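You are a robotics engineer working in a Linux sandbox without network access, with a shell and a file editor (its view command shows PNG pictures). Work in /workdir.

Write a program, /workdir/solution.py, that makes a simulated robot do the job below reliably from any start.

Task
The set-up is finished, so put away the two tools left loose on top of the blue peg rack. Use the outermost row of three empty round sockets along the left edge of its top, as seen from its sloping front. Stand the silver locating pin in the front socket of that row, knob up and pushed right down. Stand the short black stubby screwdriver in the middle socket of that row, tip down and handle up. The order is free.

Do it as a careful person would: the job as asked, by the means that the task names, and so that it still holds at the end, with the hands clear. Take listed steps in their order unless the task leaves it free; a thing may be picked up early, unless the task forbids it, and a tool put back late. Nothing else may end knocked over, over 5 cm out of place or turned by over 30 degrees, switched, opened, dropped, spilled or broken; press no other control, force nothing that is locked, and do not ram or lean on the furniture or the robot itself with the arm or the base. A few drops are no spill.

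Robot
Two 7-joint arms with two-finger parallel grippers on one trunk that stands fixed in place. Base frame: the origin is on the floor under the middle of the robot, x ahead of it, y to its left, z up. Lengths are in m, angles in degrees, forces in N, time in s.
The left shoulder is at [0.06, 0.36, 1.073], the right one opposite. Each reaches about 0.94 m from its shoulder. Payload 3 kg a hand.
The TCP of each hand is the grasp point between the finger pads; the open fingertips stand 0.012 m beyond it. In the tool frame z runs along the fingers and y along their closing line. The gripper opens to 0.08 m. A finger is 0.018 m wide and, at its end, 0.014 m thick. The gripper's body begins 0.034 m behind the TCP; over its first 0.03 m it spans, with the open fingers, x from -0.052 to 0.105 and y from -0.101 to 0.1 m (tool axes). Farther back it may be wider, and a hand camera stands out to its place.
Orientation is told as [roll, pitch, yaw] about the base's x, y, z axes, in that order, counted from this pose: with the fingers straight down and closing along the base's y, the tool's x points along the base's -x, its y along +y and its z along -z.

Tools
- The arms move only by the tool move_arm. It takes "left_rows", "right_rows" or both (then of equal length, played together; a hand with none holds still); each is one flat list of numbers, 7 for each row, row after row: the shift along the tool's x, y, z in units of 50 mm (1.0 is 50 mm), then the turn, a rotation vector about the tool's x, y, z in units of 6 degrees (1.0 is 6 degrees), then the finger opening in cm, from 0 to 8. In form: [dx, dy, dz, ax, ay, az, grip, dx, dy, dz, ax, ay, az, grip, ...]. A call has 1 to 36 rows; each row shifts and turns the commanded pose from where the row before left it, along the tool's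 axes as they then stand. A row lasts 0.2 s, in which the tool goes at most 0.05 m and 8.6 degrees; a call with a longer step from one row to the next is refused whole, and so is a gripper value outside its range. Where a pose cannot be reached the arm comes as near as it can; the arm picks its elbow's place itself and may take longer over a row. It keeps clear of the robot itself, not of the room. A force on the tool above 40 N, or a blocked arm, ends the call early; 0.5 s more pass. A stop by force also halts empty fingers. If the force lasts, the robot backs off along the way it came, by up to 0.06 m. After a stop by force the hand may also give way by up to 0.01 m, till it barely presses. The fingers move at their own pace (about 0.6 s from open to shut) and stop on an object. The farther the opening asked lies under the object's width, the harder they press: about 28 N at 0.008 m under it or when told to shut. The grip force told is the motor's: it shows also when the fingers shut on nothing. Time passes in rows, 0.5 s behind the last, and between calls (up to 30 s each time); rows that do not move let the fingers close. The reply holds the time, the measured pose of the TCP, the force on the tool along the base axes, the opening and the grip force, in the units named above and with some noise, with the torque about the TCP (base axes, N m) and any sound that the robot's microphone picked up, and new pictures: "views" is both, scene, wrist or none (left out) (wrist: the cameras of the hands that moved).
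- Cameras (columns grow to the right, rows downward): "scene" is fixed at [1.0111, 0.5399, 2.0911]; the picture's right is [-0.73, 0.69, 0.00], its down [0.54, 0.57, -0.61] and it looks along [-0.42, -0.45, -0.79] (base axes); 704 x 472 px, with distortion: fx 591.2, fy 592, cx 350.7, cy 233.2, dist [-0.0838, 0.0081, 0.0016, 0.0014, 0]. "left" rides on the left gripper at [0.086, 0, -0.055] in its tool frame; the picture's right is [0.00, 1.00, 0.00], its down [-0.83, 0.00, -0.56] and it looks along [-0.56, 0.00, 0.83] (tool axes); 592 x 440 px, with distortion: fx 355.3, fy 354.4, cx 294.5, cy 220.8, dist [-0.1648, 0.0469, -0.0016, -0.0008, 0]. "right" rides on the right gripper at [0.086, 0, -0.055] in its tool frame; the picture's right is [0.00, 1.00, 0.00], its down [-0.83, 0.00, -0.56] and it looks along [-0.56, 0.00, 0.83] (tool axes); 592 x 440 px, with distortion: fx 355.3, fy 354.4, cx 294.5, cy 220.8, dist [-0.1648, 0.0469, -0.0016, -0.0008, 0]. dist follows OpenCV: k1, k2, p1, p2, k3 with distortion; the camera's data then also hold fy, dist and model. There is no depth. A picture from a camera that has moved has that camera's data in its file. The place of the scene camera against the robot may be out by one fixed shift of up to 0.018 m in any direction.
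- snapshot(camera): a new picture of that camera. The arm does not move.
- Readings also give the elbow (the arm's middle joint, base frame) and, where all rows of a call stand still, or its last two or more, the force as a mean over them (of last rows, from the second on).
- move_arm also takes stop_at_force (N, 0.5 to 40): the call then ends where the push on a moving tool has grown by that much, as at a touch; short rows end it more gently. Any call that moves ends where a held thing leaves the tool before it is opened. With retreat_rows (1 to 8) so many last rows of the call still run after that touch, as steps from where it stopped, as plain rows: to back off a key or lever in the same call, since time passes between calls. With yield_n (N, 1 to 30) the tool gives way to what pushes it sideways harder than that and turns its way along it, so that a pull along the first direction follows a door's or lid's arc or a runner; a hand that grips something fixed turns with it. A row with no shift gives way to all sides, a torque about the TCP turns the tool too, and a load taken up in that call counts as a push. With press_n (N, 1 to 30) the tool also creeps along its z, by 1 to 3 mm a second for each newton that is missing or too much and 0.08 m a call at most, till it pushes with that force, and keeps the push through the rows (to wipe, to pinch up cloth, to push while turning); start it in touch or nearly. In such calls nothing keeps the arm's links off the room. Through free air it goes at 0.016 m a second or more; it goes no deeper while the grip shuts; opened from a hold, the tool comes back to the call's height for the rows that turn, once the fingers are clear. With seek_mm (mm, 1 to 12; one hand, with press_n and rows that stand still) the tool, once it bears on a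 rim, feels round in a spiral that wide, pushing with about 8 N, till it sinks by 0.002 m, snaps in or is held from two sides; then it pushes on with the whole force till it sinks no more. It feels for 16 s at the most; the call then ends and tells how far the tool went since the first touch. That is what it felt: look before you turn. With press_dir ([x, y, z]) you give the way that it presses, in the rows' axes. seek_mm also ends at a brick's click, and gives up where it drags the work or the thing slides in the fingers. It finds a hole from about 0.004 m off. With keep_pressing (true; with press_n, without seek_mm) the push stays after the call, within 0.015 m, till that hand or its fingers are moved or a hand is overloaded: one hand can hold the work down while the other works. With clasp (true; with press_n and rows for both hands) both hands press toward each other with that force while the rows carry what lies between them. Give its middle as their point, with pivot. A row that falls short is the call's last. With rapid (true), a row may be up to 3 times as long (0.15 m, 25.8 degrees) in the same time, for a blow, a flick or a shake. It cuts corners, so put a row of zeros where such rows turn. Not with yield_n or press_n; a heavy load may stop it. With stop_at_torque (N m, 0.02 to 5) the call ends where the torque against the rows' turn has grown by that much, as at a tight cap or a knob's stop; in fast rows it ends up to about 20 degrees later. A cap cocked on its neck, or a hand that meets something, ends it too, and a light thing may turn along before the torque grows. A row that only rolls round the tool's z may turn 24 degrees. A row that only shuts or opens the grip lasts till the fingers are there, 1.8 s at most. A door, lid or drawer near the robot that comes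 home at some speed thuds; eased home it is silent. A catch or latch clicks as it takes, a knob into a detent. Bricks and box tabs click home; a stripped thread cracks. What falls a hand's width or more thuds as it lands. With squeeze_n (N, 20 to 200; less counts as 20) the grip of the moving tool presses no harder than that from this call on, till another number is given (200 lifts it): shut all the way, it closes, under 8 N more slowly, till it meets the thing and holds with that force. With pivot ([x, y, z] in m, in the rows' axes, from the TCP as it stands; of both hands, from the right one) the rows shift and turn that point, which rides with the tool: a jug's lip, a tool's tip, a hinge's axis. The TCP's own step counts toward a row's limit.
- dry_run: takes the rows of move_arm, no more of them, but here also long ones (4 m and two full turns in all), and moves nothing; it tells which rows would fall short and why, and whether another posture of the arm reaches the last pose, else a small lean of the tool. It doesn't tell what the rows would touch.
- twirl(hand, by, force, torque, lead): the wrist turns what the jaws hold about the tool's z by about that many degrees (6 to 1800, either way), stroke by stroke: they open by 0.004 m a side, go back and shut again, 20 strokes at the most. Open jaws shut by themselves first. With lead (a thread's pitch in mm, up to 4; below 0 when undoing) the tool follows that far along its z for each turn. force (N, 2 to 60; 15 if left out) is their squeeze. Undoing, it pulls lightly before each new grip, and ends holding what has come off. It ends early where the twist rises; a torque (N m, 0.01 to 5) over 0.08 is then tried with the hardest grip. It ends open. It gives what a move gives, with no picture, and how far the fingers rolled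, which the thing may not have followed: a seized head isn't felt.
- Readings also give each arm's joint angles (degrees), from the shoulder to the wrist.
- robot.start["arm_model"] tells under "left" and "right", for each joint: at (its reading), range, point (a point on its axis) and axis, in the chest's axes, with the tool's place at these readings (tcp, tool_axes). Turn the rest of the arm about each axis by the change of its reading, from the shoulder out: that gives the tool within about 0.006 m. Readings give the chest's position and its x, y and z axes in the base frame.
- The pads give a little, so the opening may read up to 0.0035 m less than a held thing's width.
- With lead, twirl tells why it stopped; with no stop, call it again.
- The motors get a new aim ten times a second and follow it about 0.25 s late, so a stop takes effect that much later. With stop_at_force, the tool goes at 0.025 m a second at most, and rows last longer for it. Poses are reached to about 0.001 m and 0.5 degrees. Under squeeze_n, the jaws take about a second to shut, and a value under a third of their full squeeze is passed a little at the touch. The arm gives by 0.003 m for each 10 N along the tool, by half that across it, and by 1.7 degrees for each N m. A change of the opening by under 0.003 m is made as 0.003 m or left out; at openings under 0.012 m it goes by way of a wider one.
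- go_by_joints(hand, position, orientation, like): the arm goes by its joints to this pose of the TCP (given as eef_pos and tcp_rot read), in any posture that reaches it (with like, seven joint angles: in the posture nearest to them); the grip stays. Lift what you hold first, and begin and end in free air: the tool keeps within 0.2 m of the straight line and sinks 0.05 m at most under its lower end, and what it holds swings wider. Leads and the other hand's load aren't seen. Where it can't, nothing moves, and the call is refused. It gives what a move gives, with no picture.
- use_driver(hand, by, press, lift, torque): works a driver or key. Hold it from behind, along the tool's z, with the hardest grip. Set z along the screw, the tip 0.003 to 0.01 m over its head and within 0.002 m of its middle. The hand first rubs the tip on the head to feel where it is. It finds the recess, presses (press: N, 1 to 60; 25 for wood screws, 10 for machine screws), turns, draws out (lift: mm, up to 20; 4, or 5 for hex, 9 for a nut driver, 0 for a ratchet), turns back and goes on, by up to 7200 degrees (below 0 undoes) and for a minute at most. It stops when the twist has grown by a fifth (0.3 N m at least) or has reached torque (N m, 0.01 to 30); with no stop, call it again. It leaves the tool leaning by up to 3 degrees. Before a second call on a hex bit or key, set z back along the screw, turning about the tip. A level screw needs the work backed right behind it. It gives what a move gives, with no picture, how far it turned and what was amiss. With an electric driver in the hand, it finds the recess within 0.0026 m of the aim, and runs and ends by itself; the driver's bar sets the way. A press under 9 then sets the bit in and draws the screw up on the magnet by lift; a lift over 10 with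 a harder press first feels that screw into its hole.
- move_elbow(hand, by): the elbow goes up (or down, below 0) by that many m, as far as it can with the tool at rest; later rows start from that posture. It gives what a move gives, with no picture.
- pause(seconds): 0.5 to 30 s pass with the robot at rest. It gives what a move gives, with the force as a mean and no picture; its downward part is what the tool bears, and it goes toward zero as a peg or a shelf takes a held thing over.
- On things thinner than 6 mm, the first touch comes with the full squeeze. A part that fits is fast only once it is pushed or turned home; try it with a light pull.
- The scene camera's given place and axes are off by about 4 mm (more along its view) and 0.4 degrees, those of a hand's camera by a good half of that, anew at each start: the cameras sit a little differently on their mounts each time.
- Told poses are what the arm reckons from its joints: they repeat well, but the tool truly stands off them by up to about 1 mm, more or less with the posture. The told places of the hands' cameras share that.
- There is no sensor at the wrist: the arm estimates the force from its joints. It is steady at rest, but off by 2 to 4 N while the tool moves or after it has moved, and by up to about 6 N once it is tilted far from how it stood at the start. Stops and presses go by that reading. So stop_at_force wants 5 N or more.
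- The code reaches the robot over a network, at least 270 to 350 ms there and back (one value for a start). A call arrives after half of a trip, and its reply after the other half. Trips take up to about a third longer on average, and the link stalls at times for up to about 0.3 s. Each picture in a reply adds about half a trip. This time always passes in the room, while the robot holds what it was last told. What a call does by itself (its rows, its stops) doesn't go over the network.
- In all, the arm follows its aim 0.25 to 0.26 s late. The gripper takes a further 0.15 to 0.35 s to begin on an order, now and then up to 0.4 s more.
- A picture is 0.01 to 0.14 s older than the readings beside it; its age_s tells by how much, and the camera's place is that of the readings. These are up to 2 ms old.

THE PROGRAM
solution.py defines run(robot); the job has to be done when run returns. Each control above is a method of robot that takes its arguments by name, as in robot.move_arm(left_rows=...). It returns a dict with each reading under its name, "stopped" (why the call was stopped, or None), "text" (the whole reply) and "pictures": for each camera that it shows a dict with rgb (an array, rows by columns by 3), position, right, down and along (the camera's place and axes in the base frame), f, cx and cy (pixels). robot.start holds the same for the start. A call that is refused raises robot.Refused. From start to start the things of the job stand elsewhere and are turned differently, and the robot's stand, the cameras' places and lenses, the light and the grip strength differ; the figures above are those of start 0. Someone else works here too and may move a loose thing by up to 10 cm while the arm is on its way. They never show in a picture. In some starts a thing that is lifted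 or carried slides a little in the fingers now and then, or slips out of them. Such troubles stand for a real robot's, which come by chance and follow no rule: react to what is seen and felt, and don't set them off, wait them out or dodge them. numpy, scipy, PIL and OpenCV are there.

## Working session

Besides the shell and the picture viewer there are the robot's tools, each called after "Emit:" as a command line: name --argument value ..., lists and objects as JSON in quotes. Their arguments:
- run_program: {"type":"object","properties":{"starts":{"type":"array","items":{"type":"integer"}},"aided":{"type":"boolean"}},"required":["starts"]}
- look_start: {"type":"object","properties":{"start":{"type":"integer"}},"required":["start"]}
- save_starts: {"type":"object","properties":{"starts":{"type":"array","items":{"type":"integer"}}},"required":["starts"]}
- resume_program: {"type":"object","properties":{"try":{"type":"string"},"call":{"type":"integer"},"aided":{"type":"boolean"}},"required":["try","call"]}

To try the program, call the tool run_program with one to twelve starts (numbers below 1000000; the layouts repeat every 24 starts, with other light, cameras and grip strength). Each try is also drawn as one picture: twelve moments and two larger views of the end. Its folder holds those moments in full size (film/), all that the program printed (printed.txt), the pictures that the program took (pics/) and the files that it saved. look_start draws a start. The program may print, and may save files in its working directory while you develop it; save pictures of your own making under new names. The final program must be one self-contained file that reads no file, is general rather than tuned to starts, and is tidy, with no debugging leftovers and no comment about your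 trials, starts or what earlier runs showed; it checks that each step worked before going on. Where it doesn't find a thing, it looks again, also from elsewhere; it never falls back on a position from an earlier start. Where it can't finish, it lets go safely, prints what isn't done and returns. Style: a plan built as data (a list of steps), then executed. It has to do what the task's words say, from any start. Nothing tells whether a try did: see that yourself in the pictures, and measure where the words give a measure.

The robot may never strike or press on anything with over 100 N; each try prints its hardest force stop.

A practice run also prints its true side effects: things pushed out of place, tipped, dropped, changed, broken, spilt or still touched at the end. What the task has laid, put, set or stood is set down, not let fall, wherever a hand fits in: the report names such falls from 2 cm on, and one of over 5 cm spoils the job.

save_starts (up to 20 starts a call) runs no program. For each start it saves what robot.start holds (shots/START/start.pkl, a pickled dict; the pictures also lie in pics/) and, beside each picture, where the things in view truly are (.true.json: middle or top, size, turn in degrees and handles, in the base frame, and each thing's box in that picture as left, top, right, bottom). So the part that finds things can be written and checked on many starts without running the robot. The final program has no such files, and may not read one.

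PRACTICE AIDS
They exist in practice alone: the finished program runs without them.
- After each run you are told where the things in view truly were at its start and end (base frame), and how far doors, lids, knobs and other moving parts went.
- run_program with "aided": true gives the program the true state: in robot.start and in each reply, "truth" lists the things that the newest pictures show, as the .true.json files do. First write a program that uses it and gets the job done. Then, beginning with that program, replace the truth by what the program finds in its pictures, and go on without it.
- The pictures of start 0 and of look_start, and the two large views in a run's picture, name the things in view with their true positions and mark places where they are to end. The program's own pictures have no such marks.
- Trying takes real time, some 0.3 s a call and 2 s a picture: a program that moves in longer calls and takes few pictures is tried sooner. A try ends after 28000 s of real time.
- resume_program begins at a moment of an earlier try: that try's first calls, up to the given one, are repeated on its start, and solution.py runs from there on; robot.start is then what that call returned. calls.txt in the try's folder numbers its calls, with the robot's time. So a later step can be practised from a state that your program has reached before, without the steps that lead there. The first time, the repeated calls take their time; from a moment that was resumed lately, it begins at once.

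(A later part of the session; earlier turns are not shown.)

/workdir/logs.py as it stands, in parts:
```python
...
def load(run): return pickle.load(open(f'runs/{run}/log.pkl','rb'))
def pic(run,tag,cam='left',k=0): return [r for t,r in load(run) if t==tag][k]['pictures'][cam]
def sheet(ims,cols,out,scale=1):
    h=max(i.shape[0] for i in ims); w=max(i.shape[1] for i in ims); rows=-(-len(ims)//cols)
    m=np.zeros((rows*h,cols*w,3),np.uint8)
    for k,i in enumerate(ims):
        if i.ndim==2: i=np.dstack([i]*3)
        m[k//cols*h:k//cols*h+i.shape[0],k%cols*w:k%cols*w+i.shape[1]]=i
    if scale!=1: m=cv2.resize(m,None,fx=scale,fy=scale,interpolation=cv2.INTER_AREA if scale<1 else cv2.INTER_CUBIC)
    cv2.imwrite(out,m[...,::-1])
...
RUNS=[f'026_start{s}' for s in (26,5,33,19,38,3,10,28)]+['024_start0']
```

```bash
cd /workdir; cat src/a_base.py src/b_cell.py src/c_motion.py
```

```text
"""Put the locating pin and the stubby screwdriver away in the blue peg rack.

Poses are 4 x 4 matrices in the base frame; lengths are in metres and angles in
degrees. The rack's frame lies on its top, in the middle of the front socket,
with x along the row of sockets and y toward the left edge. A tool's frame lies
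at the end that goes into the socket, with z along the tool.
"""
from collections import namedtuple
from itertools import islice, product

import cv2
import numpy as np
from scipy.linalg import block_diag
from scipy.ndimage import map_coordinates
from scipy.spatial.transform import Rotation

MM = 0.001
X, Y, Z = np.eye(3)
inv = np.linalg.inv
norm = np.linalg.norm


class Setback(Exception):
    """A step has not worked; it may be tried again after a new look."""


# ---------------------------------------------------------------- geometry

def frame(origin=(0, 0, 0), rotation=(0, 0, 0)):
    """The pose of an origin and a rotation vector; of many, if arrays are given."""
    origin, rotation = np.broadcast_arrays(np.asarray(origin, float), rotation)
    pose = np.zeros(origin.shape[:-1] + (4, 4))
    axes = Rotation.from_rotvec(np.radians(rotation).reshape(-1, 3)).as_matrix()
    pose[..., :3, :3] = axes.reshape(origin.shape + (3,))
    pose[..., :3, 3] = origin
    pose[..., 3, 3] = 1
    return pose


def turn(rotation):
    return frame(rotation=rotation)


def place(pose, points):
    """Points given in the frame of a pose (or of several poses), seen from outside it."""
    points = np.asarray(points, float)
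    if points.ndim == 1:
        return pose[..., :3, :3] @ points + pose[..., :3, 3]
    return points @ np.swapaxes(pose[..., :3, :3], -1, -2) + pose[..., None, :3, 3]


def rotation_of(pose):
    return Rotation.from_matrix(pose[:3, :3]).as_rotvec(degrees=True)


def swing(source, target):
    """The shortest rotation from one unit vector to another."""
    axis = np.cross(source, target)
    return axis / (norm(axis) + 1e-12) * np.degrees(np.arctan2(norm(axis), source @ target))


def unit(vectors):
    return vectors / (norm(vectors, axis=-1, keepdims=True) + 1e-12)



# ------------------------------------------------------ the rack and the tools

class Tool:
    """Sizes in millimetres. hull: cylinders (from, to, radius); holds: (where, width)."""

    def __init__(self, name, hull, holds, dip):
        self.name = name
        self.hull = np.array(hull) * MM
        self.holds = np.array(holds) * MM
        self.dip = dip              # of its axis when it lies


PIN = Tool("pin", [(0, 22.5, 13.5), (22.5, 68, 16.5)], [(42, 33), (60, 33)], 0)
DRIVER = Tool("screwdriver", [(0, 42, 3), (42, 57, 13.5), (57, 95, 17.5)],
              [(74, 35), (66, 35), (30, 5.5), (21, 5.5), (12, 5.5)], 7.4)

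TOP = np.array([[-0.05, -0.17], [0.25, 0.05]])
SOCKETS = np.array([[0, 0, 0], [0.1, 0, 0], [0.2, 0, 0], [0.2, -0.1, 0]])
FRONT, MIDDLE = SOCKETS[:2]
SOCKET_DEPTH, PIN_DEPTH = 26 * MM, 22.5 * MM
BOLTS = [(0, -100), (100, -100), (100, -200)]
FIXTURES = MM * np.array(           # cylinders: one end, the other end, radius
    [(x, y, 0, x, y, 38, 14) for x, y in BOLTS]
    + [(x, y, 37, x, y, 60, 19) for x, y in BOLTS]
    + [(0, -200, 0, 0, -200, 175, 20), (200, -200, 0, 200, -200, 175, 20),
       (-150, -223, 150, 100, -188, 150, 20), (115, -188, 150, 365, -190, 150, 20),
       (-140, -216, 90, -140, -216, 365, 24), (131, -195, 90, 131, -195, 365, 24),
       (-170, -300, 180, 370, -300, 180, 45), (-140, -300, 90, -140, -300, 365, 30),
       (130, -300, 90, 130, -300, 365, 30)])

# --------------------------------------------------------------------- arm

HAND_DOWN = turn(180 * Y)
CAMERA = frame((0.086, 0, -0.055), -34 * Y) @ turn(90 * Z)     # in the hand's frame
OPEN = 0.08
TWIST_STOP = 127            # the wrist cannot turn the hand through this heading
WRIST, WRIST_OFFSET, FULL_STRETCH = 0.21, 0.088, 0.715


def box_points(low, high, spacing):
    """Points on the faces of a box given in millimetres."""
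    ticks = [np.linspace(a, b, int(np.ceil((b - a) / spacing)) + 1) for a, b in zip(low, high)]
    grid = np.array(list(product(*ticks)))
    return grid[((grid == low) | (grid == high)).any(axis=1)] * MM


HAND_BODY = np.vstack([box_points(*box) for box in (
    ((-20, -102, -115), (20, 102, -34), 14),        # gripper
    ((-52, -17, -80), (-20, 17, -42), 12),          # its connector
    ((20, -17, -85), (110, 17, -49), 12),           # camera and stalk
    ((-50, -50, -155), (80, 80, -115), 25),         # flange
    ((-60, -60, -330), (60, 60, -155), 30))])       # wrist
FINGER = np.vstack([box_points((-9, 0, -7), (9, 15, 12), 9),
                    box_points((-11, 6, -34), (11, 29, -14), 11)])


def finger_points(opening):
    finger = FINGER + Y * opening / 2
    return np.vstack([finger, finger * (1, -1, 1)])


def hand_at(numbers):
    """The hand's pose for a position, a tilt about x and y and a twist."""
    tilt = (numbers[3], numbers[4], 0)
    return frame(numbers[:3], tilt) @ turn(Z * numbers[5]) @ HAND_DOWN


def numbers_of(hand):
    tilt = swing(-Z, hand[:3, 2])
    twist = rotation_of(turn(-tilt) @ hand @ HAND_DOWN)[2]
    return np.r_[hand[:3, 3], tilt[:2], (twist - TWIST_STOP) % 360 + TWIST_STOP - 360]


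def path_through(poses, step=0.025, angle=6):
    """Poses that lead in short steps from the first of the given ones through the others."""
    path = []
    for a, b in zip(map(numbers_of, poses), map(numbers_of, poses[1:])):
        count = int(np.ceil(max(norm((b - a)[:3]) / step, norm((b - a)[3:]) / angle, 1e-3)))
        path += [hand_at(a + (b - a) * i / count) for i in range(1, count + 1)]
    return path


def hands_for_view(eye, target):
    """Poses of the hand that put its camera at a point and aim it at another."""
    along = unit(target - eye)
    right = unit(np.cross(Z, along))
    camera = frame(eye)
    camera[:3, :3] = np.c_[right, np.cross(along, right), along]
    return [camera @ turn(Z * roll) @ inv(CAMERA) for roll in (0, 20, -20, 40, -40, 60, -60)]


class Arm:
    """The left arm; the clamps stand between the right one and the tools."""

    def __init__(self, robot):
        self.robot = robot
        self.reply = robot.start
        self.opening = OPEN
        joints = robot.start["arm_model"]["left"]["point"]
        self.shoulder = np.add(robot.start["chest position"], joints[1])

    @property
    def pose(self):
        angles = Rotation.from_euler("xyz", self.reply["left_tcp_rot"], degrees=True)
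        return frame(self.reply["left_eef_pos"], angles.as_rotvec(degrees=True)) @ HAND_DOWN

    @property
    def width(self):
        return self.reply["left_gripper_width"]

    def stretch(self, hand):
        """The part of its full length that the arm needs for a pose (or for each)."""
        x, y, z = (place(inv(hand), self.shoulder) + Z * WRIST).T
        return np.hypot(np.hypot(x, y) - WRIST_OFFSET, z) / FULL_STRETCH

    def rows(self, path):
        steps = [inv(a) @ b for a, b in zip([self.pose] + path, path)]
        return [np.r_[s[:3, 3] / 0.05, rotation_of(s) / 6, self.opening * 100].tolist()
                for s in steps]

    def reaches(self, poses):
        """Whether the arm can go through these poses, from where it is."""
        rows = self.rows(path_through([self.pose] + poses, step=0.5, angle=35))
        try:
            return "every row is in reach" in self.robot.dry_run(left_rows=sum(rows, []))
        except self.robot.Refused:
            return False

    def play(self, rows, **options):
        self.reply = self.robot.move_arm(left_rows=sum(rows, []), **options)
        return self.reply["stopped"]

    def rest(self, count=2, **options):
        return self.play([[0] * 6 + [self.opening * 100]] * count, **options)

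    def move(self, *poses, step=0.025, angle=6):
        """Go through poses in free air."""
        path = path_through([self.pose, *poses], step, angle)
        while path:
            part, path = path[:34], path[34:]
            stopped = self.play(self.rows(part + part[-1:] * 2))
            miss = inv(self.pose) @ part[-1]
            if stopped or norm(miss[:3, 3]) > 0.008 or norm(rotation_of(miss)) > 2.5:
                raise Setback(stopped or "the hand has not got where it was sent")

    def feel(self, shift, force=6, step=0.5 * MM):
        """Creep along a line; tell whether something was touched on it."""
        step = max(step, norm(shift) / 35)
        path = path_through([self.pose, frame(shift) @ self.pose], step)
        return bool(self.play(self.rows(path), stop_at_force=force))

    def grip(self, opening):
        self.opening = opening
        self.rest(1)
```

```bash
cd /workdir; cat src/d_space.py src/e_grips.py
```

```text
# -------------------------------------------------------------- free space

APPROACH = 0.05
NO_LOAD = np.zeros((0, 3))


def backed(hand, by=APPROACH):
    return hand @ frame(-Z * by)


def cylinders_of(tool, pose):
    """A tool as cylinders (one end, the other end, radius)."""
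    return np.array([np.r_[place(pose, Z * low), place(pose, Z * high), radius]
                     for low, high, radius in tool.hull])


def shell_of(tool, pose):
    """A tool as points on its surface."""
    around = np.exp(2j * np.pi * np.arange(8) / 8)
    return place(pose, [(radius * w.real, radius * w.imag, along)
                        for low, high, radius in tool.hull for w in around
                        for along in np.linspace(low, high, int((high - low) / 0.012) + 2)])


def distance_to(cylinders, points):
    start, end, radius = cylinders[:, :3], cylinders[:, 3:6], cylinders[:, 6]
    middle, axis = (start + end) / 2, unit(end - start)
    along = points @ axis.T - (middle * axis).sum(1)
    square = (points ** 2).sum(1)[:, None] - 2 * points @ middle.T + (middle ** 2).sum(1)
    across = np.sqrt(np.maximum(square - along ** 2, 0)) - radius
    along = np.abs(along) - norm(end - start, axis=1) / 2
    return np.hypot(np.maximum(along, 0), np.maximum(across, 0)).min()


class Space:
    """The room that the arm's length, the rack, its fixtures and some tools leave."""

    def __init__(self, arm, rack, tools):
        self.arm = arm
        self.rack = rack
        self.into_rack = inv(rack)
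        self.cylinders = np.vstack([FIXTURES] + [cylinders_of(tool, self.into_rack @ pose)
                                                 for tool, pose in tools.items()])

    def beside(self, points):
        """Distance of points from all that stands or lies on the rack."""
        return distance_to(self.cylinders, place(self.into_rack, points))

    def above(self, points):
        """Distance of points from the rack's body."""
        local = place(self.into_rack, points)
        return np.maximum(local[:, 2], local[:, 1] - TOP[1, 1]).min()

    def room(self, hand, opening, load=NO_LOAD):
        """Room around the hand; finger tips and load, which work at the top, get a discount."""
        body = place(hand, HAND_BODY)
        tips = place(hand, np.vstack([finger_points(opening), load]))
        return min(self.beside(np.vstack([body, tips])), self.above(body),
                   self.above(tips) + 6 * MM)

    def effort(self, hand, opening):
        """How awkward it is to come to a pose along the fingers; infinite if it can't be."""
        way = [backed(hand, by) for by in (0, APPROACH / 2, APPROACH)]
        stretch, twist = self.arm.stretch(np.array(way)).max(), numbers_of(hand)[5]
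        if stretch > 0.998 or self.above(place(hand, finger_points(opening))) < 2 * MM:
            return np.inf
        room = min(self.room(pose, opening) for pose in way)
        if room < 4 * MM:
            return np.inf
        return (max(0, stretch - 0.93) * 40 + max(0, 9 - room / MM) * 0.6
                + max(0, abs(twist + 55) - 130) * 0.05)

    def routes(self, start, goal, opening, load=NO_LOAD):
        """Free ways between two poses, the straightest first; a load stays above the rack."""
        ends = min(self.room(pose, opening, load) for pose in (start, goal))
        margin = np.clip(0.9 * ends, 2 * MM, 10 * MM)
        chance = np.random.default_rng(0)
        for spread in np.linspace(0, 1, 300):
            shifts = chance.uniform((-0.15, -0.03, 0), (0.08, 0.2, 0.15), (2, 3)) * spread
            vias = frame(shifts @ self.rack[:3, :3].T) @ np.array([start, goal])
            if len(load) and not all(map(self.catches, place(vias, load.mean(0)))):
                continue
            path = path_through([start, *vias, goal], 0.01, 6)
            if self.arm.stretch(np.array(path)).max() < 1 and all(
                    self.room(hand, opening, load) > margin for hand in path):
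                yield [*vias, goal]

    def catches(self, point):
        """Whether a thing that slips at this point lands softly on the top."""
        x, y, z = place(self.into_rack, point)
        return TOP[0, 0] < x < TOP[1, 0] and y < TOP[1, 1] - 0.01 and z < 0.1


# --------------------------------------------------------- grips and moves

Style = namedtuple("Style", "slants holds skews")   # slant: of the fingers against the tool
Grip = namedtuple("Grip", "cost grasp opening")     # grasp: the hand in the tool's frame
Move = namedtuple("Move", "cost grip goal final")

RELAY_COST = 3
FROM_ABOVE = Style((0, 12, -12, 24, -24, 36, -36), (0, 1), (0,))
UPRIGHTING = Style((48, 42, 55, 62), (0,), (0,))
ANYHOW = Style((82, -82, 67, -67, 97, -97, 52, -52, 112, -112, 125, -125), range(5), (0, 20, -20))


def ranked(options):
    return sorted((each for each in options if each.cost < np.inf), key=lambda each: each.cost)


def stands(pose):
    return pose[2, 2] > 0.7


def lying(tool, spot, heading):
    """The pose of a tool that lies with its main hold over a spot of the top."""
    along = tool.holds[0, 0]
    return frame(spot + Z * 16 * MM, Z * heading) @ turn(Y * (90 - tool.dip)) @ frame(-Z * along)


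def grips_on(tool, pose, style, space):
    """The grips of a style on a tool as it lies or stands, the plainest first."""
    holds = [hold for hold in style.holds if hold < len(tool.holds)]
    options = np.array(list(product(holds, style.slants, np.arange(0, 360, 7.5), style.skews)))
    hold, slant, spin, skew = options.T[..., None]
    along, width = tool.holds[hold[:, 0].astype(int)].T
    hands = pose @ turn(Z * spin) @ frame(Z * along[:, None], X * skew) @ turn(Y * (180 - slant))
    lopsided, stretch = abs(hands[:, 2, 1]), space.arm.stretch(hands)
    plain = (abs(abs(slant) - style.slants[0]) / 25 + (hold > 0) + abs(skew) / 5)[:, 0]
    plain += 7 * lopsided
    usable = (hands[:, 2, 2] < -0.6) & (lopsided < 0.4) & (stretch < 1)
    order = np.argsort(plain + np.maximum(stretch - 0.93, 0) * 40)
    own = cylinders_of(tool, pose)
    for i in order[usable[order]]:
        grips = []
        for extra, opening in enumerate(width[i] + np.array([21, 13]) * MM):
            short = max(0, 3.5 * MM - space.above(place(hands[i], finger_points(opening))))
            hand = frame(Z * short) @ hands[i]
            if short < 10 * MM and distance_to(own, place(hand, HAND_BODY)) > 3 * MM:
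                cost = plain[i] + extra + space.effort(hand, opening)
                grips.append(Grip(cost, inv(pose) @ hand, opening))
        yield from ranked(grips)[:1]


class Planner:
    """Finds the moves that bring a tool to its goal, if need be by way of spots on the top."""

    def __init__(self, tool, space, goals):
        self.tool = tool
        self.space = space
        self.goals = goals          # for a grasp, the poses in which the tool may end
        self.costs = {}
        self.spots = []
        for x, y, heading in product((0.045, 0.07, 0.1, 0.125, 0.15), (0.022, -0.005, -0.035),
                                     range(0, 360, 20)):
            spot = lying(tool, np.array([x, y, 0]), heading)
            belly = place(spot, Z * tool.holds[0, 0] + Z * np.array([[-0.025], [0], [0.015]]))
            if (norm(belly[:, None, :2] - SOCKETS[:, :2], axis=2).min() > 0.022
                    and space.beside(shell_of(tool, space.rack @ spot)) > 0.012):
                self.spots.append(space.rack @ spot)
        self.spots = np.array(self.spots)

    def direct(self, pose, count):
        style = FROM_ABOVE if stands(pose) else UPRIGHTING
        choices = (ranked(
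            Move(grip.cost + self.space.effort(goal @ grip.grasp, grip.opening), grip, goal, True)
            for goal in self.goals(grip.grasp))[:2]
            for grip in grips_on(self.tool, pose, style, self.space))
        return ranked(sum(islice(filter(None, choices), count), []))

    def by_spot(self, pose, count, more):
        """Moves to a spot from which the goal is reached with so many more spots."""
        moves = []
        for grip in islice(grips_on(self.tool, pose, ANYHOW, self.space), count):
            hands = self.spots @ grip.grasp
            for i in np.flatnonzero(self.space.arm.stretch(hands) < 0.995):
                cost = grip.cost + RELAY_COST + self.onward(i, more)
                if cost < np.inf:
                    cost += self.space.effort(hands[i], grip.opening)
                    moves.append(Move(cost, grip, self.spots[i], False))
        return ranked(moves)

    def onward(self, spot, more):
        if (spot, more) not in self.costs:
            pose = self.spots[spot]
            moves = self.by_spot(pose, 3, more - 1) if more else self.direct(pose, 2)
            self.costs[spot, more] = moves[0].cost if moves else np.inf
        return self.costs[spot, more]

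    def moves(self, pose):
        """First moves, the best first."""
        direct = self.direct(pose, 12)
        yield from (move for move in direct[:12] if move.cost < 6)
        if not stands(pose):
            direct = ranked(direct[:12] + self.by_spot(pose, 40, 0)[:12])
            yield from (move for move in direct if move.cost < 14)
            direct = ranked(direct + self.by_spot(pose, 40, 1)[:12])
        yield from direct
```

```bash
cd /workdir; cat src/f_vision.py src/dev_collect.py
```

```text
# ------------------------------------------------------------------ vision
# Things are found by their edges. An edge point has a direction across it, toward the side
# that is stronger in one of two tones: dark (sockets, screwdriver, rubber) or bare metal.

Edges = namedtuple("Edges", "points inward tone")
DARK, METAL = 0, 1
TONES = np.array([(0, -0.5, -0.5), (1.5, 0, -1)], np.float32)       # from red, green, blue


def joined(parts):
    return Edges(*map(np.concatenate, zip(*parts)))


def chosen(edges, which):
    return Edges(*(field[which] for field in edges))


def moved(pose, edges):
    return Edges(place(pose, edges.points), edges.inward @ pose[:3, :3].T, edges.tone)


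def ring_edges(centre, radius, eye, dark_side, count=36):
    """The edge of a level circle; dark_side(outward) points from it toward its dark side."""
    angles = 2 * np.pi * np.arange(count)[:, None] / count
    outward = np.cos(angles) * X + np.sin(angles) * Y
    points = centre + radius * outward
    across = unit(np.cross(np.cross(Z, outward), points - eye))
    across *= np.sign((across * dark_side(outward)).sum(1, keepdims=True))
    return Edges(points, across, np.full(count, DARK)), outward


class Discs:
    """Dark level discs, such as the mouths of sockets."""

    def __init__(self, discs):
        self.discs = discs

    def edges(self, eye):
        return joined(ring_edges(centre, radius, eye, np.negative)[0]
                      for centre, radius in self.discs)


class Turned:
    """The look of a turned part. Sizes are in millimetres.

    profile: (along, radius); borders: (along, side) where a black band lies to that side;
    section: thickness over width and the squareness of all that is thicker than a shaft.
    """

    def __init__(self, profile, tone, borders, section=(1, 2)):
        self.profile, self.tone, self.borders = np.array(profile) * MM, tone, borders
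        self.section = section
        angles = np.linspace(0, 2 * np.pi, 49)
        outward = np.c_[np.cos(angles), np.sin(angles), 0 * angles]
        points, normals = [], []
        for a, b in zip(self.profile, self.profile[1:]):
            along, radius = np.linspace(a, b, int(norm(b - a) / (2.5 * MM)) + 2).T[..., None]
            radius = np.maximum(radius, 1e-5) * self.bulge(outward, max(a[1], b[1]))
            strip = radius[..., None] * outward + along[..., None] * Z
            around = np.roll(strip[:, :-1], -1, 1) - np.roll(strip[:, :-1], 1, 1)
            around = np.concatenate([around, around[:, :1]], 1)
            points.append(strip)
            normals.append(unit(np.cross(around, strip[-1] - strip[0])))
        self.points, self.normals = np.concatenate(points), np.concatenate(normals)

    def bulge(self, points, radius):
        """By how much the section stands out over a circle, in the direction of points."""
        flat, power = self.section
        x, y = np.moveaxis(abs(unit(points[..., :2])), -1, 0)
        return np.where(radius > 4 * MM, ((x / flat) ** power + y ** power + 1e-9) ** (-1 / power), 1)

    def covers(self, points, eye):
        """Whether the part itself hides these points of its surface."""
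        probes = points[:, None] + unit(eye - points)[:, None] * np.arange(3, 70, 4)[:, None] * MM
        radius = np.interp(probes[..., 2], *self.profile.T, left=0, right=0)
        depth = radius * self.bulge(probes, radius) - norm(probes[..., :2], axis=-1)
        return (depth > 0.1 * MM).any(1)

    def edges(self, eye):
        """The outline, where the surface turns away from the eye, and the borders of bands."""
        facing = (self.normals * unit(eye - self.points)).sum(-1)
        parts = []
        for axis in (0, 1):
            a, b = [tuple([slice(None)] * axis + [cut]) for cut in (slice(-1), slice(1, None))]
            turns = facing[a] * facing[b] < 0
            share = (facing[a][turns] / (facing[a] - facing[b])[turns])[:, None]
            points, normals = (field[a][turns] * (1 - share) + field[b][turns] * share
                               for field in (self.points, self.normals))
            parts.append(Edges(points, -unit(normals), np.full(len(points), self.tone)))
        outline = joined(parts)
        cells = np.round(np.c_[outline.points / (2.5 * MM), outline.inward * 0.7])
        parts = [chosen(outline, np.unique(cells, axis=0, return_index=True)[1])]
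        for along, side in self.borders:
            radius = np.interp(along * MM, *self.profile.T)
            ring, outward = ring_edges(Z * along * MM, radius, eye, lambda _: Z * side,
                                       max(16, int(radius / MM * 4)))
            parts.append(chosen(ring, (outward * unit(eye - ring.points)).sum(1) > 0.2))
        edges = joined(parts)
        return chosen(edges, ~self.covers(edges.points, eye))


class View:
    """One picture, with the pose of its camera."""

    def __init__(self, picture):
        axes = np.array([picture["right"], picture["down"], picture["along"]]).T
        self.told = frame(picture["position"], Rotation.from_matrix(axes).as_rotvec(degrees=True))
        self.camera = self.told
        self.focal = np.array([picture["f"], picture["fy"]])
        self.centre = np.array([picture["cx"], picture["cy"]])
        self.lens = picture["dist"]
        self.tones = cv2.GaussianBlur(np.float32(picture["rgb"]) @ TONES.T, (0, 0), 0.7)
        self.nearest = np.full(self.tones.shape[:2], np.inf, np.float32)

    @property
    def eye(self):
        return self.camera[:3, 3]

    def project(self, points):
        """Column, row and depth of points."""
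        x, y, depth = np.moveaxis((points - self.eye) @ self.camera[:3, :3], -1, 0)
        x, y = (np.clip(side / np.maximum(depth, MM), -1.5, 1.5) for side in (x, y))
        k1, k2, p1, p2, k3 = self.lens
        square, mixed = x * x + y * y, 2 * x * y
        gain = 1 + square * (k1 + square * (k2 + square * k3))
        return (self.focal[0] * (x * gain + p1 * mixed + p2 * (square + 2 * x * x)) + self.centre[0],
                self.focal[1] * (y * gain + p2 * mixed + p1 * (square + 2 * y * y)) + self.centre[1],
                depth)

    def pixel_size(self, points):
        return ((points - self.eye) @ self.camera[:3, 2] / self.focal[0])[..., None]

    def screen(self, bodies):
        """Note which convex bodies, each given by points, stand in the view."""
        self.nearest[:] = np.inf
        shapes = [self.project(body) for body in bodies]
        for u, v, depth in sorted(shapes, key=lambda shape: -shape[2].mean()):
            if depth.min() > 0.01:
                hull = cv2.convexHull(np.int32(np.c_[u, v].round()))
                cv2.fillConvexPoly(self.nearest, hull, float(depth.mean()))

    def cell(self, u, v):
        rows, columns = self.nearest.shape
        return np.clip(v + 0.5, 0, rows - 1).astype(int), np.clip(u + 0.5, 0, columns - 1).astype(int)

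    def shows(self, points):
        u, v, depth = self.project(points)
        rows, columns = self.nearest.shape
        return ((u > 4) & (u < columns - 5) & (v > 4) & (v < rows - 5) & (depth > 0.02)
                & (depth < self.nearest[self.cell(u, v)]))

    def edges_of(self, look, pose):
        return moved(pose, look.edges(place(inv(pose), self.eye)))

    def contrast(self, edges, shifts, span):
        """How well edges match the picture, from 0 to 1, at each of many shifts."""
        points = edges.points + shifts[:, None]
        step = edges.inward * self.pixel_size(edges.points) * span
        inner, outer = (self.tones[(*self.cell(*self.project(points + side * step)[:2]), edges.tone)]
                        for side in (1, -1))
        rise = inner - outer
        return (np.maximum(rise / (abs(rise) + 25), -0.3) * self.shows(points)).mean(1)

    def crossings(self, edges, reach):
        """The three strongest steps of tone across each edge: offsets in pixels, strengths."""
        offsets = np.arange(-reach - 1, reach + 1.1, 0.5)
        step = edges.inward * self.pixel_size(edges.points)
        u, v, _ = self.project(edges.points[:, None] + offsets[:, None] * step[:, None])
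        tone = map_coordinates(self.tones, [v, u, edges.tone[:, None] + 0 * u], order=1, mode="nearest")
        slope = (tone[:, 3:] - tone[:, :-3]) / 1.5
        before, peak, after = slope[:, :-2], slope[:, 1:-1], slope[:, 2:]
        strength = np.where((peak > before) & (peak >= after) & (peak > 2), peak, 0)
        place_of = offsets[1:-4] + 0.75 + 0.25 * (before - after) / np.minimum(before - 2 * peak + after, -1e-3)
        best = np.argsort(-strength, axis=1)[:, :3]
        return np.take_along_axis(place_of, best, 1), np.take_along_axis(strength, best, 1)


def search(look, seeds, shifts, views, count, span=2.5):
    """The best matching poses among seeds, each tried at many shifts."""
    found = []
    for seed in seeds:
        outlines = [view.edges_of(look, seed) for view in views]
        scores = sum(view.contrast(chosen(edges, slice(None, None, 1 + len(edges.tone) // 60)), shifts, span)
                     for view, edges in zip(views, outlines))
        found.append((scores.max() / len(views), frame(shifts[scores.argmax()]) @ seed))
    return sorted(found, key=lambda each: -each[0])[:count]


Fit = namedtuple("Fit", "pose mount spread support seen")


def changed(pose, change):
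    """A pose shifted (millimetres) and turned (degrees) along its own axes."""
    return pose @ frame(change[:3] * MM, change[3:6])


def fit(look, pose, views, spread, mount, reach=7):
    """Draw a pose, and the camera on its mount, to the edges in the pictures.

    spread is the covariance of twelve changes, of the pose and of the mount. Each edge may
    also be blurred to its dark side, by one common amount.
    """
    stiffness = block_diag(inv(spread), 1 / 0.5 ** 2)
    change = np.zeros(13)
    for scatters in ((reach / 2, reach / 3, 1.5), (2, 1.5, 1), (1, 0.7, 0.7)):
        now, parts = changed(pose, change), []
        for view in views:
            view.camera = view.told @ changed(mount, change[6:])
            edges = view.edges_of(look, now)
            edges = chosen(edges, view.shows(edges.points))
            levers = [np.c_[own.inward * MM, np.radians(np.cross(own.points, own.inward))]
                      for own in (moved(inv(now), edges), moved(inv(view.camera), edges))]
            rates = np.c_[levers[0], -levers[1]] / view.pixel_size(edges.points)
            parts.append((np.c_[rates, edges.tone == DARK], *view.crossings(edges, reach)))
        rates, offsets, strengths = map(np.concatenate, zip(*parts))
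        offsets += (rates[:, :12] @ change[:12])[:, None]
        for scatter in np.repeat(scatters, 3):
            misses = offsets - (rates @ change)[:, None]
            likely = strengths / (strengths + 12) * np.exp(-0.5 * (misses / scatter) ** 2)
            weights = likely / (likely.sum(1, keepdims=True) + 0.25) / (2 * scatter) ** 2
            information = stiffness + rates.T * weights.sum(1) @ rates
            change = np.linalg.solve(information, rates.T @ (weights * offsets).sum(1))
    return Fit(changed(pose, change), changed(mount, change[6:]), inv(information)[:12, :12],
               likely.max(1).sum(), len(likely))

import pickle
from itertools import islice
class Job:
    def __init__(self, robot):
        self.robot=robot; self.arm=Arm(robot); self.log=[]; self.at={}
        f=[t for t in robot.start['truth'] if t['name']=='front end socket']
        m=[t for t in robot.start['truth'] if t['name']=='centre end socket']
        o=np.array(f[0]['top']) if f else np.array(m[0]['top'])-[0.1,0,0]
        self.rack=frame([o[0],o[1],1.05]); self.keep('start',robot.start)
    def keep(self,tag,r):
        self.log.append((tag,{k:v for k,v in r.items() if k!='text'}))
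        for t in r.get('truth',[]):
            if 'centre' not in t: continue
            c=np.array(t['centre'])
            if 'locating pin' in t['name']:
                self.at[PIN]=frame(c-Z*0.034); self.tilt=t['tilt']
            if 'stubby' in t['name']:
                d=unit(c-t['handles'][0]); ya=np.radians(t['yaw']); h=np.array([np.cos(ya),np.sin(ya),0]); h*=np.sign(h@d)
                self.at[DRIVER]=frame(c+0.0475*h-0.0095*Z, Z*np.degrees(np.arctan2(-h[1],-h[0])))@turn(Y*82.6); self.sd=t
    def look(self,tag,views='wrist'):
        self.arm.rest(2,views=views); self.keep(tag,self.arm.reply)
    def space(self,*without): return Space(self.arm,self.rack,{t:p for t,p in self.at.items() if t not in without})
    def choose(self,tool,goals,aside=False):
        pose=self.at[tool]; space=self.space(tool)
        pl=Planner(tool,space,goals)
        if aside:
            later=Space(self.arm,self.rack,{PIN:self.rack@frame(-Z*PIN_DEPTH)})
            pl.spots=np.array([s for s in pl.spots if later.beside(shell_of(tool,s))>0.012])
        for cost,grip,goal,final in (ranked(pl.by_spot(pose,30,0)+pl.by_spot(pose,30,1)) if aside else pl.moves(pose)):
            hand=pose@grip.grasp; put=goal@grip.grasp
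            come=next(self.space().routes(self.arm.pose,backed(hand),grip.opening),None)
            if not come: print('  no come'); continue
            lifted=frame(Z*0.015)@hand; over=frame(Z*(max(0,1.05-goal[2,3])+0.012))@put
            go=next(space.routes(lifted,over,0.036,shell_of(tool,inv(grip.grasp))),None)
            if not go: print('  no go'); continue
            if self.arm.reaches(come+[hand]+go+[put]):
                print(tool.name,'cost',round(cost,2),'pick',np.round(numbers_of(hand))[3:],round(self.arm.stretch(hand),3),'put',np.round(numbers_of(put))[3:],round(self.arm.stretch(put),3),'along',round(grip.grasp[2,3]*1000),'jaws',round(grip.opening*1000),'at',np.round(place(inv(self.rack)@goal,Z*0.074)[:2]*1000),round(np.degrees(np.arctan2(goal[1,2],goal[0,2]))))
                return grip,goal,final
            print('  no reach',np.round(numbers_of(hand))[3:],np.round(numbers_of(put))[3:])
        raise Setback('no way')
    def travel(self,goal,held=None,grasp=None):
        load=shell_of(held,inv(grasp)) if held else NO_LOAD
        for route in self.space(held).routes(self.arm.pose,goal,self.arm.opening or 0.036,load):
            if self.arm.reaches(route):
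                self.arm.move(*route); return
        raise Setback('no route')
    def take(self,tool,grip,tag):
        self.arm.opening=grip.opening; grasp=grip.grasp
        self.travel(backed(self.at[tool]@grasp)); old=self.at[tool]; self.look(tag+'_pre','both')
        if norm(old-self.at[tool])>0.005:
            print('MOVED',np.round((self.at[tool]-old)[:3,3],3)); self.look(tag+'_pre2','both'); return False
        self.arm.move(self.at[tool]@grasp,step=0.012); self.look(tag+'_at')
        self.arm.grip(0); print(' width',self.arm.width,self.arm.reply['left_gripper_force'])
        self.arm.move(frame(Z*0.015)@self.arm.pose,step=0.008); self.look(tag+'_held')
        return True
    def let_go(self,tag,opening):
        self.arm.grip(opening); self.look(tag+'_open'); self.arm.move(backed(self.arm.pose,0.055),step=0.015); self.look(tag+'_away','both')
    def relay(self,grip,goal):
        grasp=grip.grasp
        if not self.take(DRIVER,grip,'relay'): return
        self.travel(frame(Z*0.012)@goal@grasp,DRIVER,grasp); self.look('relay_over')
        print(' touch',self.arm.feel(-Z*0.016),np.round((self.arm.pose-goal@grasp)[:3,3]*1000,1)); self.let_go('relay',grip.opening)
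    def pin(self):
        for _ in range(3):
            grip,goal,_=self.choose(PIN,lambda g:[self.rack@frame(FRONT-Z*PIN_DEPTH,Z*s) for s in range(0,360,30)]); grasp=grip.grasp
            if self.take(PIN,grip,'pin'): break
        self.travel(frame(Z*(PIN_DEPTH+0.012))@goal@grasp,PIN,grasp); self.look('pin_over')
        e=(self.at[PIN]-goal)[:3,3]*[1,1,0]; print(' off',np.round(e*1000,1),self.tilt)
        self.arm.move(frame(-e-Z*0.008)@self.arm.pose,step=0.005); self.look('pin_near')
        self.arm.feel(-Z*0.016,force=8); self.look('pin_touch'); z1=(self.at[PIN]-goal)[2,3]
        down=(-self.arm.pose[2,:3]).tolist()
        if z1>0.019: self.arm.rest(5,press_n=12,seek_mm=4,press_dir=down); self.arm.feel(Z*0.004,force=40)
        t=self.arm.feel(-Z*0.045,force=26); f=self.arm.reply['left_ft_force']
        self.let_go('pin',grip.opening); print(' pin',round(z1*1000,1),t,f,np.round((self.at[PIN]-goal)[:3,3]*1000,1),self.tilt)
    def stand_goal(self,grasp):
        lean=np.array([np.cos(np.radians(210)),np.sin(np.radians(210)),0])
        tip=MIDDLE+lean*(0.0128-SOCKET_DEPTH*np.tan(np.radians(3.5)))-Z*SOCKET_DEPTH
        spin=120-np.degrees(np.arctan2(-grasp[1,2],-grasp[0,2]))
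        return [self.rack@frame(tip,np.cross(Z,lean)*3.5)@turn(Z*spin)]
    def driver(self):
        for _ in range(5):
            grip,goal,final=self.choose(DRIVER,self.stand_goal); grasp=grip.grasp
            if not final: self.relay(grip,goal); continue
            if self.take(DRIVER,grip,'sd'): break
        else: raise Setback('too many')
        centre=(place(self.rack,MIDDLE)-goal[:3,3])*[1,1,0]
        self.travel(frame(centre+Z*(SOCKET_DEPTH+0.010))@goal@grasp,DRIVER,grasp); self.look('sd_over','both')
        over=self.arm.pose; self.arm.move(frame(Z*0.025)@over); self.look('sd_high'); self.arm.move(over)
        self.arm.move(frame(centre+Z*0.003)@goal@grasp,step=0.008); self.look('sd_in')
        self.arm.move(frame(Z*0.002)@goal@grasp,step=0.003); self.arm.move(frame(Z*0.002)@goal@grasp); self.arm.feel(-Z*0.007,step=0.00025); self.look('sd_down')
        self.arm.grip(0.039); self.look('sd_39'); self.arm.grip(0.05); self.arm.rest(10); self.look('sd_50'); self.let_go('sd',0.056)
        print(' sd',np.round((np.array(self.sd['centre'])-place(self.rack,MIDDLE))*1000),self.sd['tilt'],self.sd['yaw'])
    def blocked(self):
        return distance_to(cylinders_of(DRIVER,self.at[DRIVER]),shell_of(PIN,self.rack@frame(-Z*PIN_DEPTH)))<0.002
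    def survey(self):
        for i,(cam,at) in enumerate([((-0.08,0.0,0.24),(0.07,-0.03,0)),((0.04,0.14,0.21),(0.10,-0.01,0))]):
            sp=self.space()
            hand=min(hands_for_view(place(self.rack,cam),place(self.rack,at)),key=lambda h:max(0.93,self.arm.stretch(h))+(sp.room(h,OPEN)<0.02))
            self.travel(hand); self.look('survey%d'%i,'both')
def run(robot):
    j=Job(robot)
    try:
        j.survey()
        while j.blocked(): j.relay(*j.choose(DRIVER,j.stand_goal,True)[:2])
        j.pin(); j.driver()
    except Setback as e:
        print('SETBACK',e); j.look('setback','both')
    finally:
        pickle.dump(j.log,open('log.pkl','wb'))
```

```bash
cd /workdir; cat logs.py; cat t.py; cat mklib.sh build_dev.sh; cat fake.py; ls runs; cat shots/0/pics/000_scene.true.json | head -60
```

```text
import pickle,glob,numpy as np,cv2
def load(run): return pickle.load(open(f'runs/{run}/log.pkl','rb'))
def pic(run,tag,cam='left',k=0): return [r for t,r in load(run) if t==tag][k]['pictures'][cam]
def sheet(ims,cols,out,scale=1):
    h=max(i.shape[0] for i in ims); w=max(i.shape[1] for i in ims); rows=-(-len(ims)//cols)
    m=np.zeros((rows*h,cols*w,3),np.uint8)
    for k,i in enumerate(ims):
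        if i.ndim==2: i=np.dstack([i]*3)
        m[k//cols*h:k//cols*h+i.shape[0],k%cols*w:k%cols*w+i.shape[1]]=i
    if scale!=1: m=cv2.resize(m,None,fx=scale,fy=scale,interpolation=cv2.INTER_AREA if scale<1 else cv2.INTER_CUBIC)
    cv2.imwrite(out,m[...,::-1])
import lib as S
def truth_rack(r):
    f=[t for t in r['truth'] if t['name']=='front end socket']; return S.frame([*f[0]['top'][:2],1.05])
def truth_pin(r):
    t=[t for t in r['truth'] if 'locating pin' in t['name']]
    return S.frame(np.array(t[0]['centre'])-S.Z*0.034) if t else None
def truth_sd(r):
    t=[t for t in r['truth'] if 'stubby' in t['name']]
    if not t: return None
    t=t[0]; c=np.array(t['centre']); d=S.unit(c-t['handles'][0]); ya=np.radians(t['yaw']); h=np.array([np.cos(ya),np.sin(ya),0]); h*=np.sign(h@d)
    return S.frame(c+0.0475*h-0.0095*S.Z, S.Z*np.degrees(np.arctan2(-h[1],-h[0])))@S.turn(S.Y*82.6)
def hand_of(r):
    return S.frame(r['left_eef_pos'],S.Rotation.from_euler('xyz',r['left_tcp_rot'],degrees=True).as_rotvec(degrees=True))@S.HAND_DOWN
def overlay(rgb,view,pts,k=3,half=None,col=(255,0,0)):
    u,v,_=view.project(pts); cu,cv=int(u.mean()),int(v.mean()); half=half or int(max(np.ptp(u),np.ptp(v))/2+12)
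    M=np.array([[k,0,-k*(cu-half)],[0,k,-k*(cv-half)]],float)
    im=cv2.warpAffine(rgb,M,(2*half*k,2*half*k),flags=cv2.INTER_CUBIC)
    for a,b in zip(u,v): cv2.circle(im,(int(round(k*(a-cu+half))),int(round(k*(b-cv+half)))),1,col,-1)
    return im
RUNS=[f'026_start{s}' for s in (26,5,33,19,38,3,10,28)]+['024_start0']
from logs import *
np.set_printoptions(precision=2,suppress=True,linewidth=160)
for R in (14,14.5):
  look=S.Discs([(c,R*S.MM) for c in S.SOCKETS])
  for run in RUNS:
    L=load(run); rack=truth_rack(L[0][1])
    views=[S.View(r['pictures']['left']) for t,r in L if t in('start','survey0','survey1','pin_pre','sd_pre','sd_high')]
    spread=np.diag(np.array([5,5,3,.01,.01,1,2,2,2,.25,.25,.25])**2)
    f=S.fit(look,rack,views,spread,np.eye(4))
    print(run,len(views),(f.pose-rack)[:3,3]*1000,S.rotation_of(f.pose)[2].round(2),f.mount[:3,3]*1000,S.rotation_of(f.mount),np.sqrt(np.diag(f.spread))[[0,1,2,6,7,8]],round(f.support),f.seen)
cat src/a_base.py src/b_cell.py src/c_motion.py src/d_space.py src/e_grips.py src/f_vision.py > lib.py
cat src/a_base.py src/b_cell.py src/c_motion.py src/d_space.py src/e_grips.py src/dev_collect.py > solution.py
# kinematic stand-in for offline checks of the planner
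import pickle,json,sys,time,numpy as np, solution as S
from scipy.spatial.transform import Rotation
class Fake:
    class Refused(Exception): pass
    def __init__(s,n):
        s.start=pickle.load(open(f'shots/{n}/start.pkl','rb')); s.start['truth']=json.load(open(f'shots/{n}/pics/000_scene.true.json'))['things']
        s.H=S.Arm(s).pose
    def dry_run(s,left_rows): 
        assert len(left_rows)<=252,len(left_rows)
        return {'every row is in reach':''}
    def move_arm(s,left_rows,**k):
        rows=np.reshape(left_rows,(-1,7)); assert len(rows)<=36
        for r in rows:
            assert np.linalg.norm(r[:3])<=1 and np.linalg.norm(r[3:6])*6<=8.6,r
            s.H=s.H@S.frame(r[:3]*.05,r[3:6]*6)
        return dict(left_eef_pos=s.H[:3,3],left_tcp_rot=Rotation.from_matrix((s.H@S.HAND_DOWN)[:3,:3]).as_euler('xyz',degrees=True),stopped=None,left_ft_force=0,left_gripper_width=.033,left_gripper_force=28)
for n in map(int,sys.argv[1:]):
    t=time.time(); print('==',n); r=Fake(n); j=S.Job(r)
    print(np.round(j.rack[:2,3],3),np.round(S.place(S.inv(j.rack),j.at[S.PIN][:3,3]),3)[:2],np.round(S.place(S.inv(j.rack)@j.at[S.DRIVER],S.Z*.074),3)[:2],round(np.degrees(np.arctan2(j.at[S.DRIVER][1,2],j.at[S.DRIVER][0,2]))))
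    j.take=lambda tool,g,tag: (setattr(j.arm,'opening',g.opening),j.travel(S.backed(j.at[tool]@g.grasp)),j.arm.move(S.frame(S.Z*.015)@j.at[tool]@g.grasp),j.arm.grip(0),True)[4]
    ch=j.choose
    def choose(tool,*a):
        w=ch(tool,*a)
        if w: j.last=(tool,w[1])
        return w
    j.choose=choose
    def let_go(tag,o): j.arm.opening=o; j.at[j.last[0]]=j.last[1]; j.arm.move(S.backed(j.arm.pose,0.055))
    j.let_go=let_go
    import builtins; S.print=lambda *a:None if str(a[0]).startswith(' ') and not str(a[0]).startswith('  no') else builtins.print('  ',*a)
    try:
        j.survey(); print('   survey',np.round(S.numbers_of(j.arm.pose),2),j.arm.stretch(j.arm.pose))
        while j.blocked(): j.relay(*j.choose(S.DRIVER,j.stand_goal,True)[:2])
        j.pin(); j.driver()
    except S.Setback as e: print('SETBACK',e)
    print('   t',round(time.time()-t,1))
003_start4
004_start4
005_start4
006_start4
007_start4
008_start4
009_start4
010_start4
011_start4
012_start4
013_start4
014_start4
015_start4
016_start4
017_start4
018_start4
019_start4
020_start4
021_start4
022_start4
023_start4
024_start0
024_start14
024_start19
024_start2
024_start5
024_start9
025_start14
026_start10
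026_start19
026_start26
026_start28
026_start3
026_start33
026_start38
026_start5
{"time_s": 0.0, "things": [{"name": "aluminium locating pin", "centre": [0.764, 0.046, 1.084], "size": [0.033, 0.033, 0.068], "yaw": -17.0, "tilt": 0, "foot_top_z": [1.05, 1.118], "box": [247, 322, 268, 353]}, {"name": "front end socket", "top": [0.601, 0.15, 1.024], "size": [0.029, 0.029], "yaw": -90.0}, {"name": "stubby screwdriver", "centre": [0.74, 0.105, 1.066], "size": [0.095, 0.036, 0.033], "yaw": 0.0, "tilt": 0, "foot_top_z": [1.05, 1.083], "handles": [[0.714, 0.105, 1.066]], "box": [269, 334, 312, 374]}, {"name": "centre end socket", "top": [0.701, 0.15, 1.024], "size": [0.029, 0.029], "yaw": -90.0}, {"name": "black tube clamp screw", "centre": [0.459, -0.066, 1.33], "handles": [[0.456, -0.064, 1.373]], "moves": "turns", "axis": [0.06, -0.05, -1.0], "pivot": [0.471, -0.075, 1.144], "now": 0.0, "shut_open": [-540.0, 4680.0], "box": [326, 96, 347, 182]}, {"name": "black tube clamp screw", "centre": [0.474, -0.145, 1.334], "handles": [[0.472, -0.144, 1.378]], "moves": "turns", "axis": [0.03, -0.02, -1.0], "pivot": [0.48, -0.149, 1.149], "now": 0.0, "shut_open": [-360.0, 4860.0], "box": [290, 78, 310, 164]}, {"name": "black tube clamp screw", "centre": [0.467, -0.255, 1.331], "handles": [[0.466, -0.255, 1.375]], "moves": "turns", "axis": [0.04, 0.01, -1.0], "pivot": [0.474, -0.254, 1.145], "now": 0.0, "shut_open": [-630.0, 4590.0], "box": [255, 52, 276, 138]}, {"name": "black tube clamp head", "centre": [0.467, -0.073, 1.194], "moves": "turns", "axis": [0.98, 0.17, 0.05], "pivot": [0.467, -0.073, 1.194], "now": -0.0, "shut_open": [-166.0, 174.0], "box": [319, 173, 341, 197]}, {"name": "black tube clamp head", "centre": [0.478, -0.148, 1.197], "moves": "turns", "axis": [1.0, -0.01, 0.03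], "pivot": [0.478, -0.148, 1.197], "now": -0.0, "shut_open": [-169.0, 171.0], "box": [291, 156, 312, 180]}, {"name": "black tube clamp pad", "centre": [0.47, -0.075, 1.154], "moves": "slides", "axis": [0.06, -0.05, -1.0], "now": 0.0, "shut_open": [-0.007, 0.053], "box": [320, 195, 339, 208]}, {"name": "black tube clamp pad", "centre": [0.48, -0.149, 1.158], "moves": "slides", "axis": [0.03, -0.02, -1.0], "now": 0.0, "shut_open": [-0.005, 0.054], "box": [293, 177, 312, 190]}, {"name": "black tube clamp head", "centre": [0.472, -0.254, 1.196], "moves": "turns", "axis": [1.0, 0.03, 0.04], "pivot": [0.472, -0.254, 1.196], "now": 0.0, "shut_open": [-170.0, 170.0], "box": [262, 129, 282, 153]}, {"name": "black tube clamp screw", "centre": [0.468, -0.341, 1.329], "handles": [[0.466, -0.34, 1.373]], "moves": "turns", "axis": [0.03, -0.04, -1.0], "pivot": [0.474, -0.349, 1.143], "now": 0.0, "shut_open": [-810.0, 4410.0], "box": [228, 36, 250, 132]}, {"name": "black tube clamp arm", "centre": [0.594, -0.051, 1.201], "handles": [[0.678, -0.037, 1.206]], "moves": "slides", "axis": [-0.98, -0.17, -0.05], "now": 0.0, "shut_open": [-0.083, 0.087], "box": [246, 184, 330, 262]}, {"name": "black tube clamp arm", "centre": [0.607, -0.15, 1.201], "handles": [[0.692, -0.151, 1.204]], "moves": "slides", "axis": [-1.0, 0.01, -0.03], "now": 0.0, "shut_open": [-0.073, 0.097], "box": [204, 165, 300, 231]}, {"name": "black tube clamp pad", "centre": [0.474, -0.254, 1.155], "moves": "slides", "axis": [0.04, 0.01, -1.0], "now": 0.0, "shut_open": [-0.008, 0.052], "box": [264, 150, 283, 164]}]}
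```

View /workdir/start0/pics/000_scene.png

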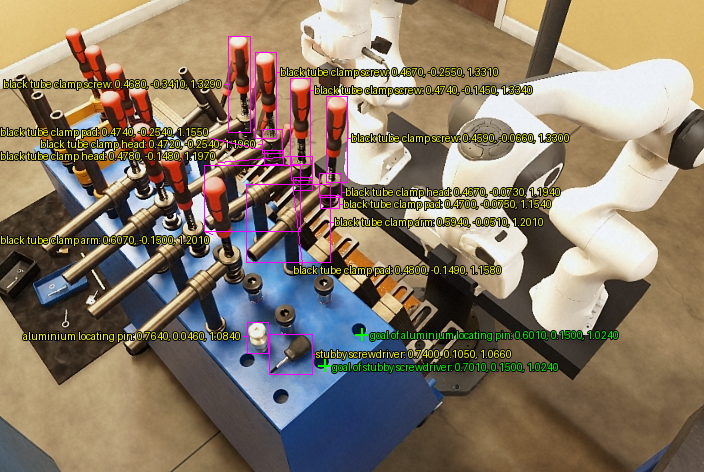

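```bash
cd /workdir; sh mklib.sh; cat > t.py <<'E'
from logs import *
ims=[]
for run in ['026_start26','026_start5','026_start38']:
    for tag in ('survey0','survey1'):
        ims.append(pic(run,tag)['rgb'])
sheet(ims,2,'m.png',0.9)
for run in RUNS: print(run,[t for t,r in load(run)])
E
python3 t.py
```

```text
026_start26 ['start', 'survey0', 'survey1', 'pin_pre', 'pin_at', 'pin_held', 'pin_over', 'pin_near', 'pin_touch', 'pin_open', 'setback']
026_start5 ['start', 'survey0', 'survey1', 'pin_pre', 'pin_at', 'pin_held', 'pin_over', 'pin_near', 'pin_touch', 'pin_open', 'setback']
026_start33 ['start', 'survey0', 'survey1', 'pin_pre', 'pin_at', 'pin_held', 'pin_over', 'pin_near', 'pin_touch', 'pin_open', 'setback']
026_start19 ['start', 'survey0', 'survey1', 'pin_pre', 'pin_at', 'pin_held', 'pin_over', 'pin_near', 'pin_touch', 'pin_open', 'setback']
026_start38 ['start', 'survey0', 'survey1', 'pin_pre', 'pin_at', 'pin_held', 'pin_over', 'pin_near', 'pin_touch', 'pin_open', 'pin_away', 'relay_pre', 'relay_at', 'relay_held', 'relay_over', 'relay_open', 'relay_away', 'sd_pre', 'sd_at', 'sd_held', 'sd_over', 'sd_high', 'sd_in', 'sd_down', 'sd_39', 'sd_50', 'sd_open', 'sd_away']
026_start3 ['start', 'survey0', 'survey1', 'pin_pre', 'pin_at', 'pin_held', 'pin_over', 'pin_near', 'pin_touch', 'pin_open', 'setback']
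026_start10 ['start', 'survey0', 'survey1', 'pin_pre', 'pin_at', 'pin_held', 'pin_over', 'pin_near', 'pin_touch', 'pin_open', 'setback']
026_start28 ['start', 'survey0', 'survey1', 'pin_pre', 'pin_at', 'pin_held', 'pin_over', 'pin_near', 'pin_touch', 'pin_open', 'pin_away', 'relay_pre', 'relay_at', 'relay_held', 'relay_over', 'relay_open', 'relay_away', 'sd_pre', 'sd_at', 'sd_held', 'sd_over', 'sd_high', 'sd_in', 'sd_down', 'sd_39', 'sd_50', 'sd_open', 'sd_away']
024_start0 ['start', 'survey0', 'survey1', 'pin_pre', 'pin_at', 'pin_held', 'pin_over', 'pin_near', 'pin_touch', 'pin_open', 'pin_away', 'relay_pre', 'relay_at', 'relay_held', 'relay_over', 'relay_open', 'relay_away', 'sd_pre', 'sd_at', 'sd_held', 'sd_over', 'sd_in', 'sd_down', 'sd_39', 'sd_50', 'sd_open', 'sd_away']
```

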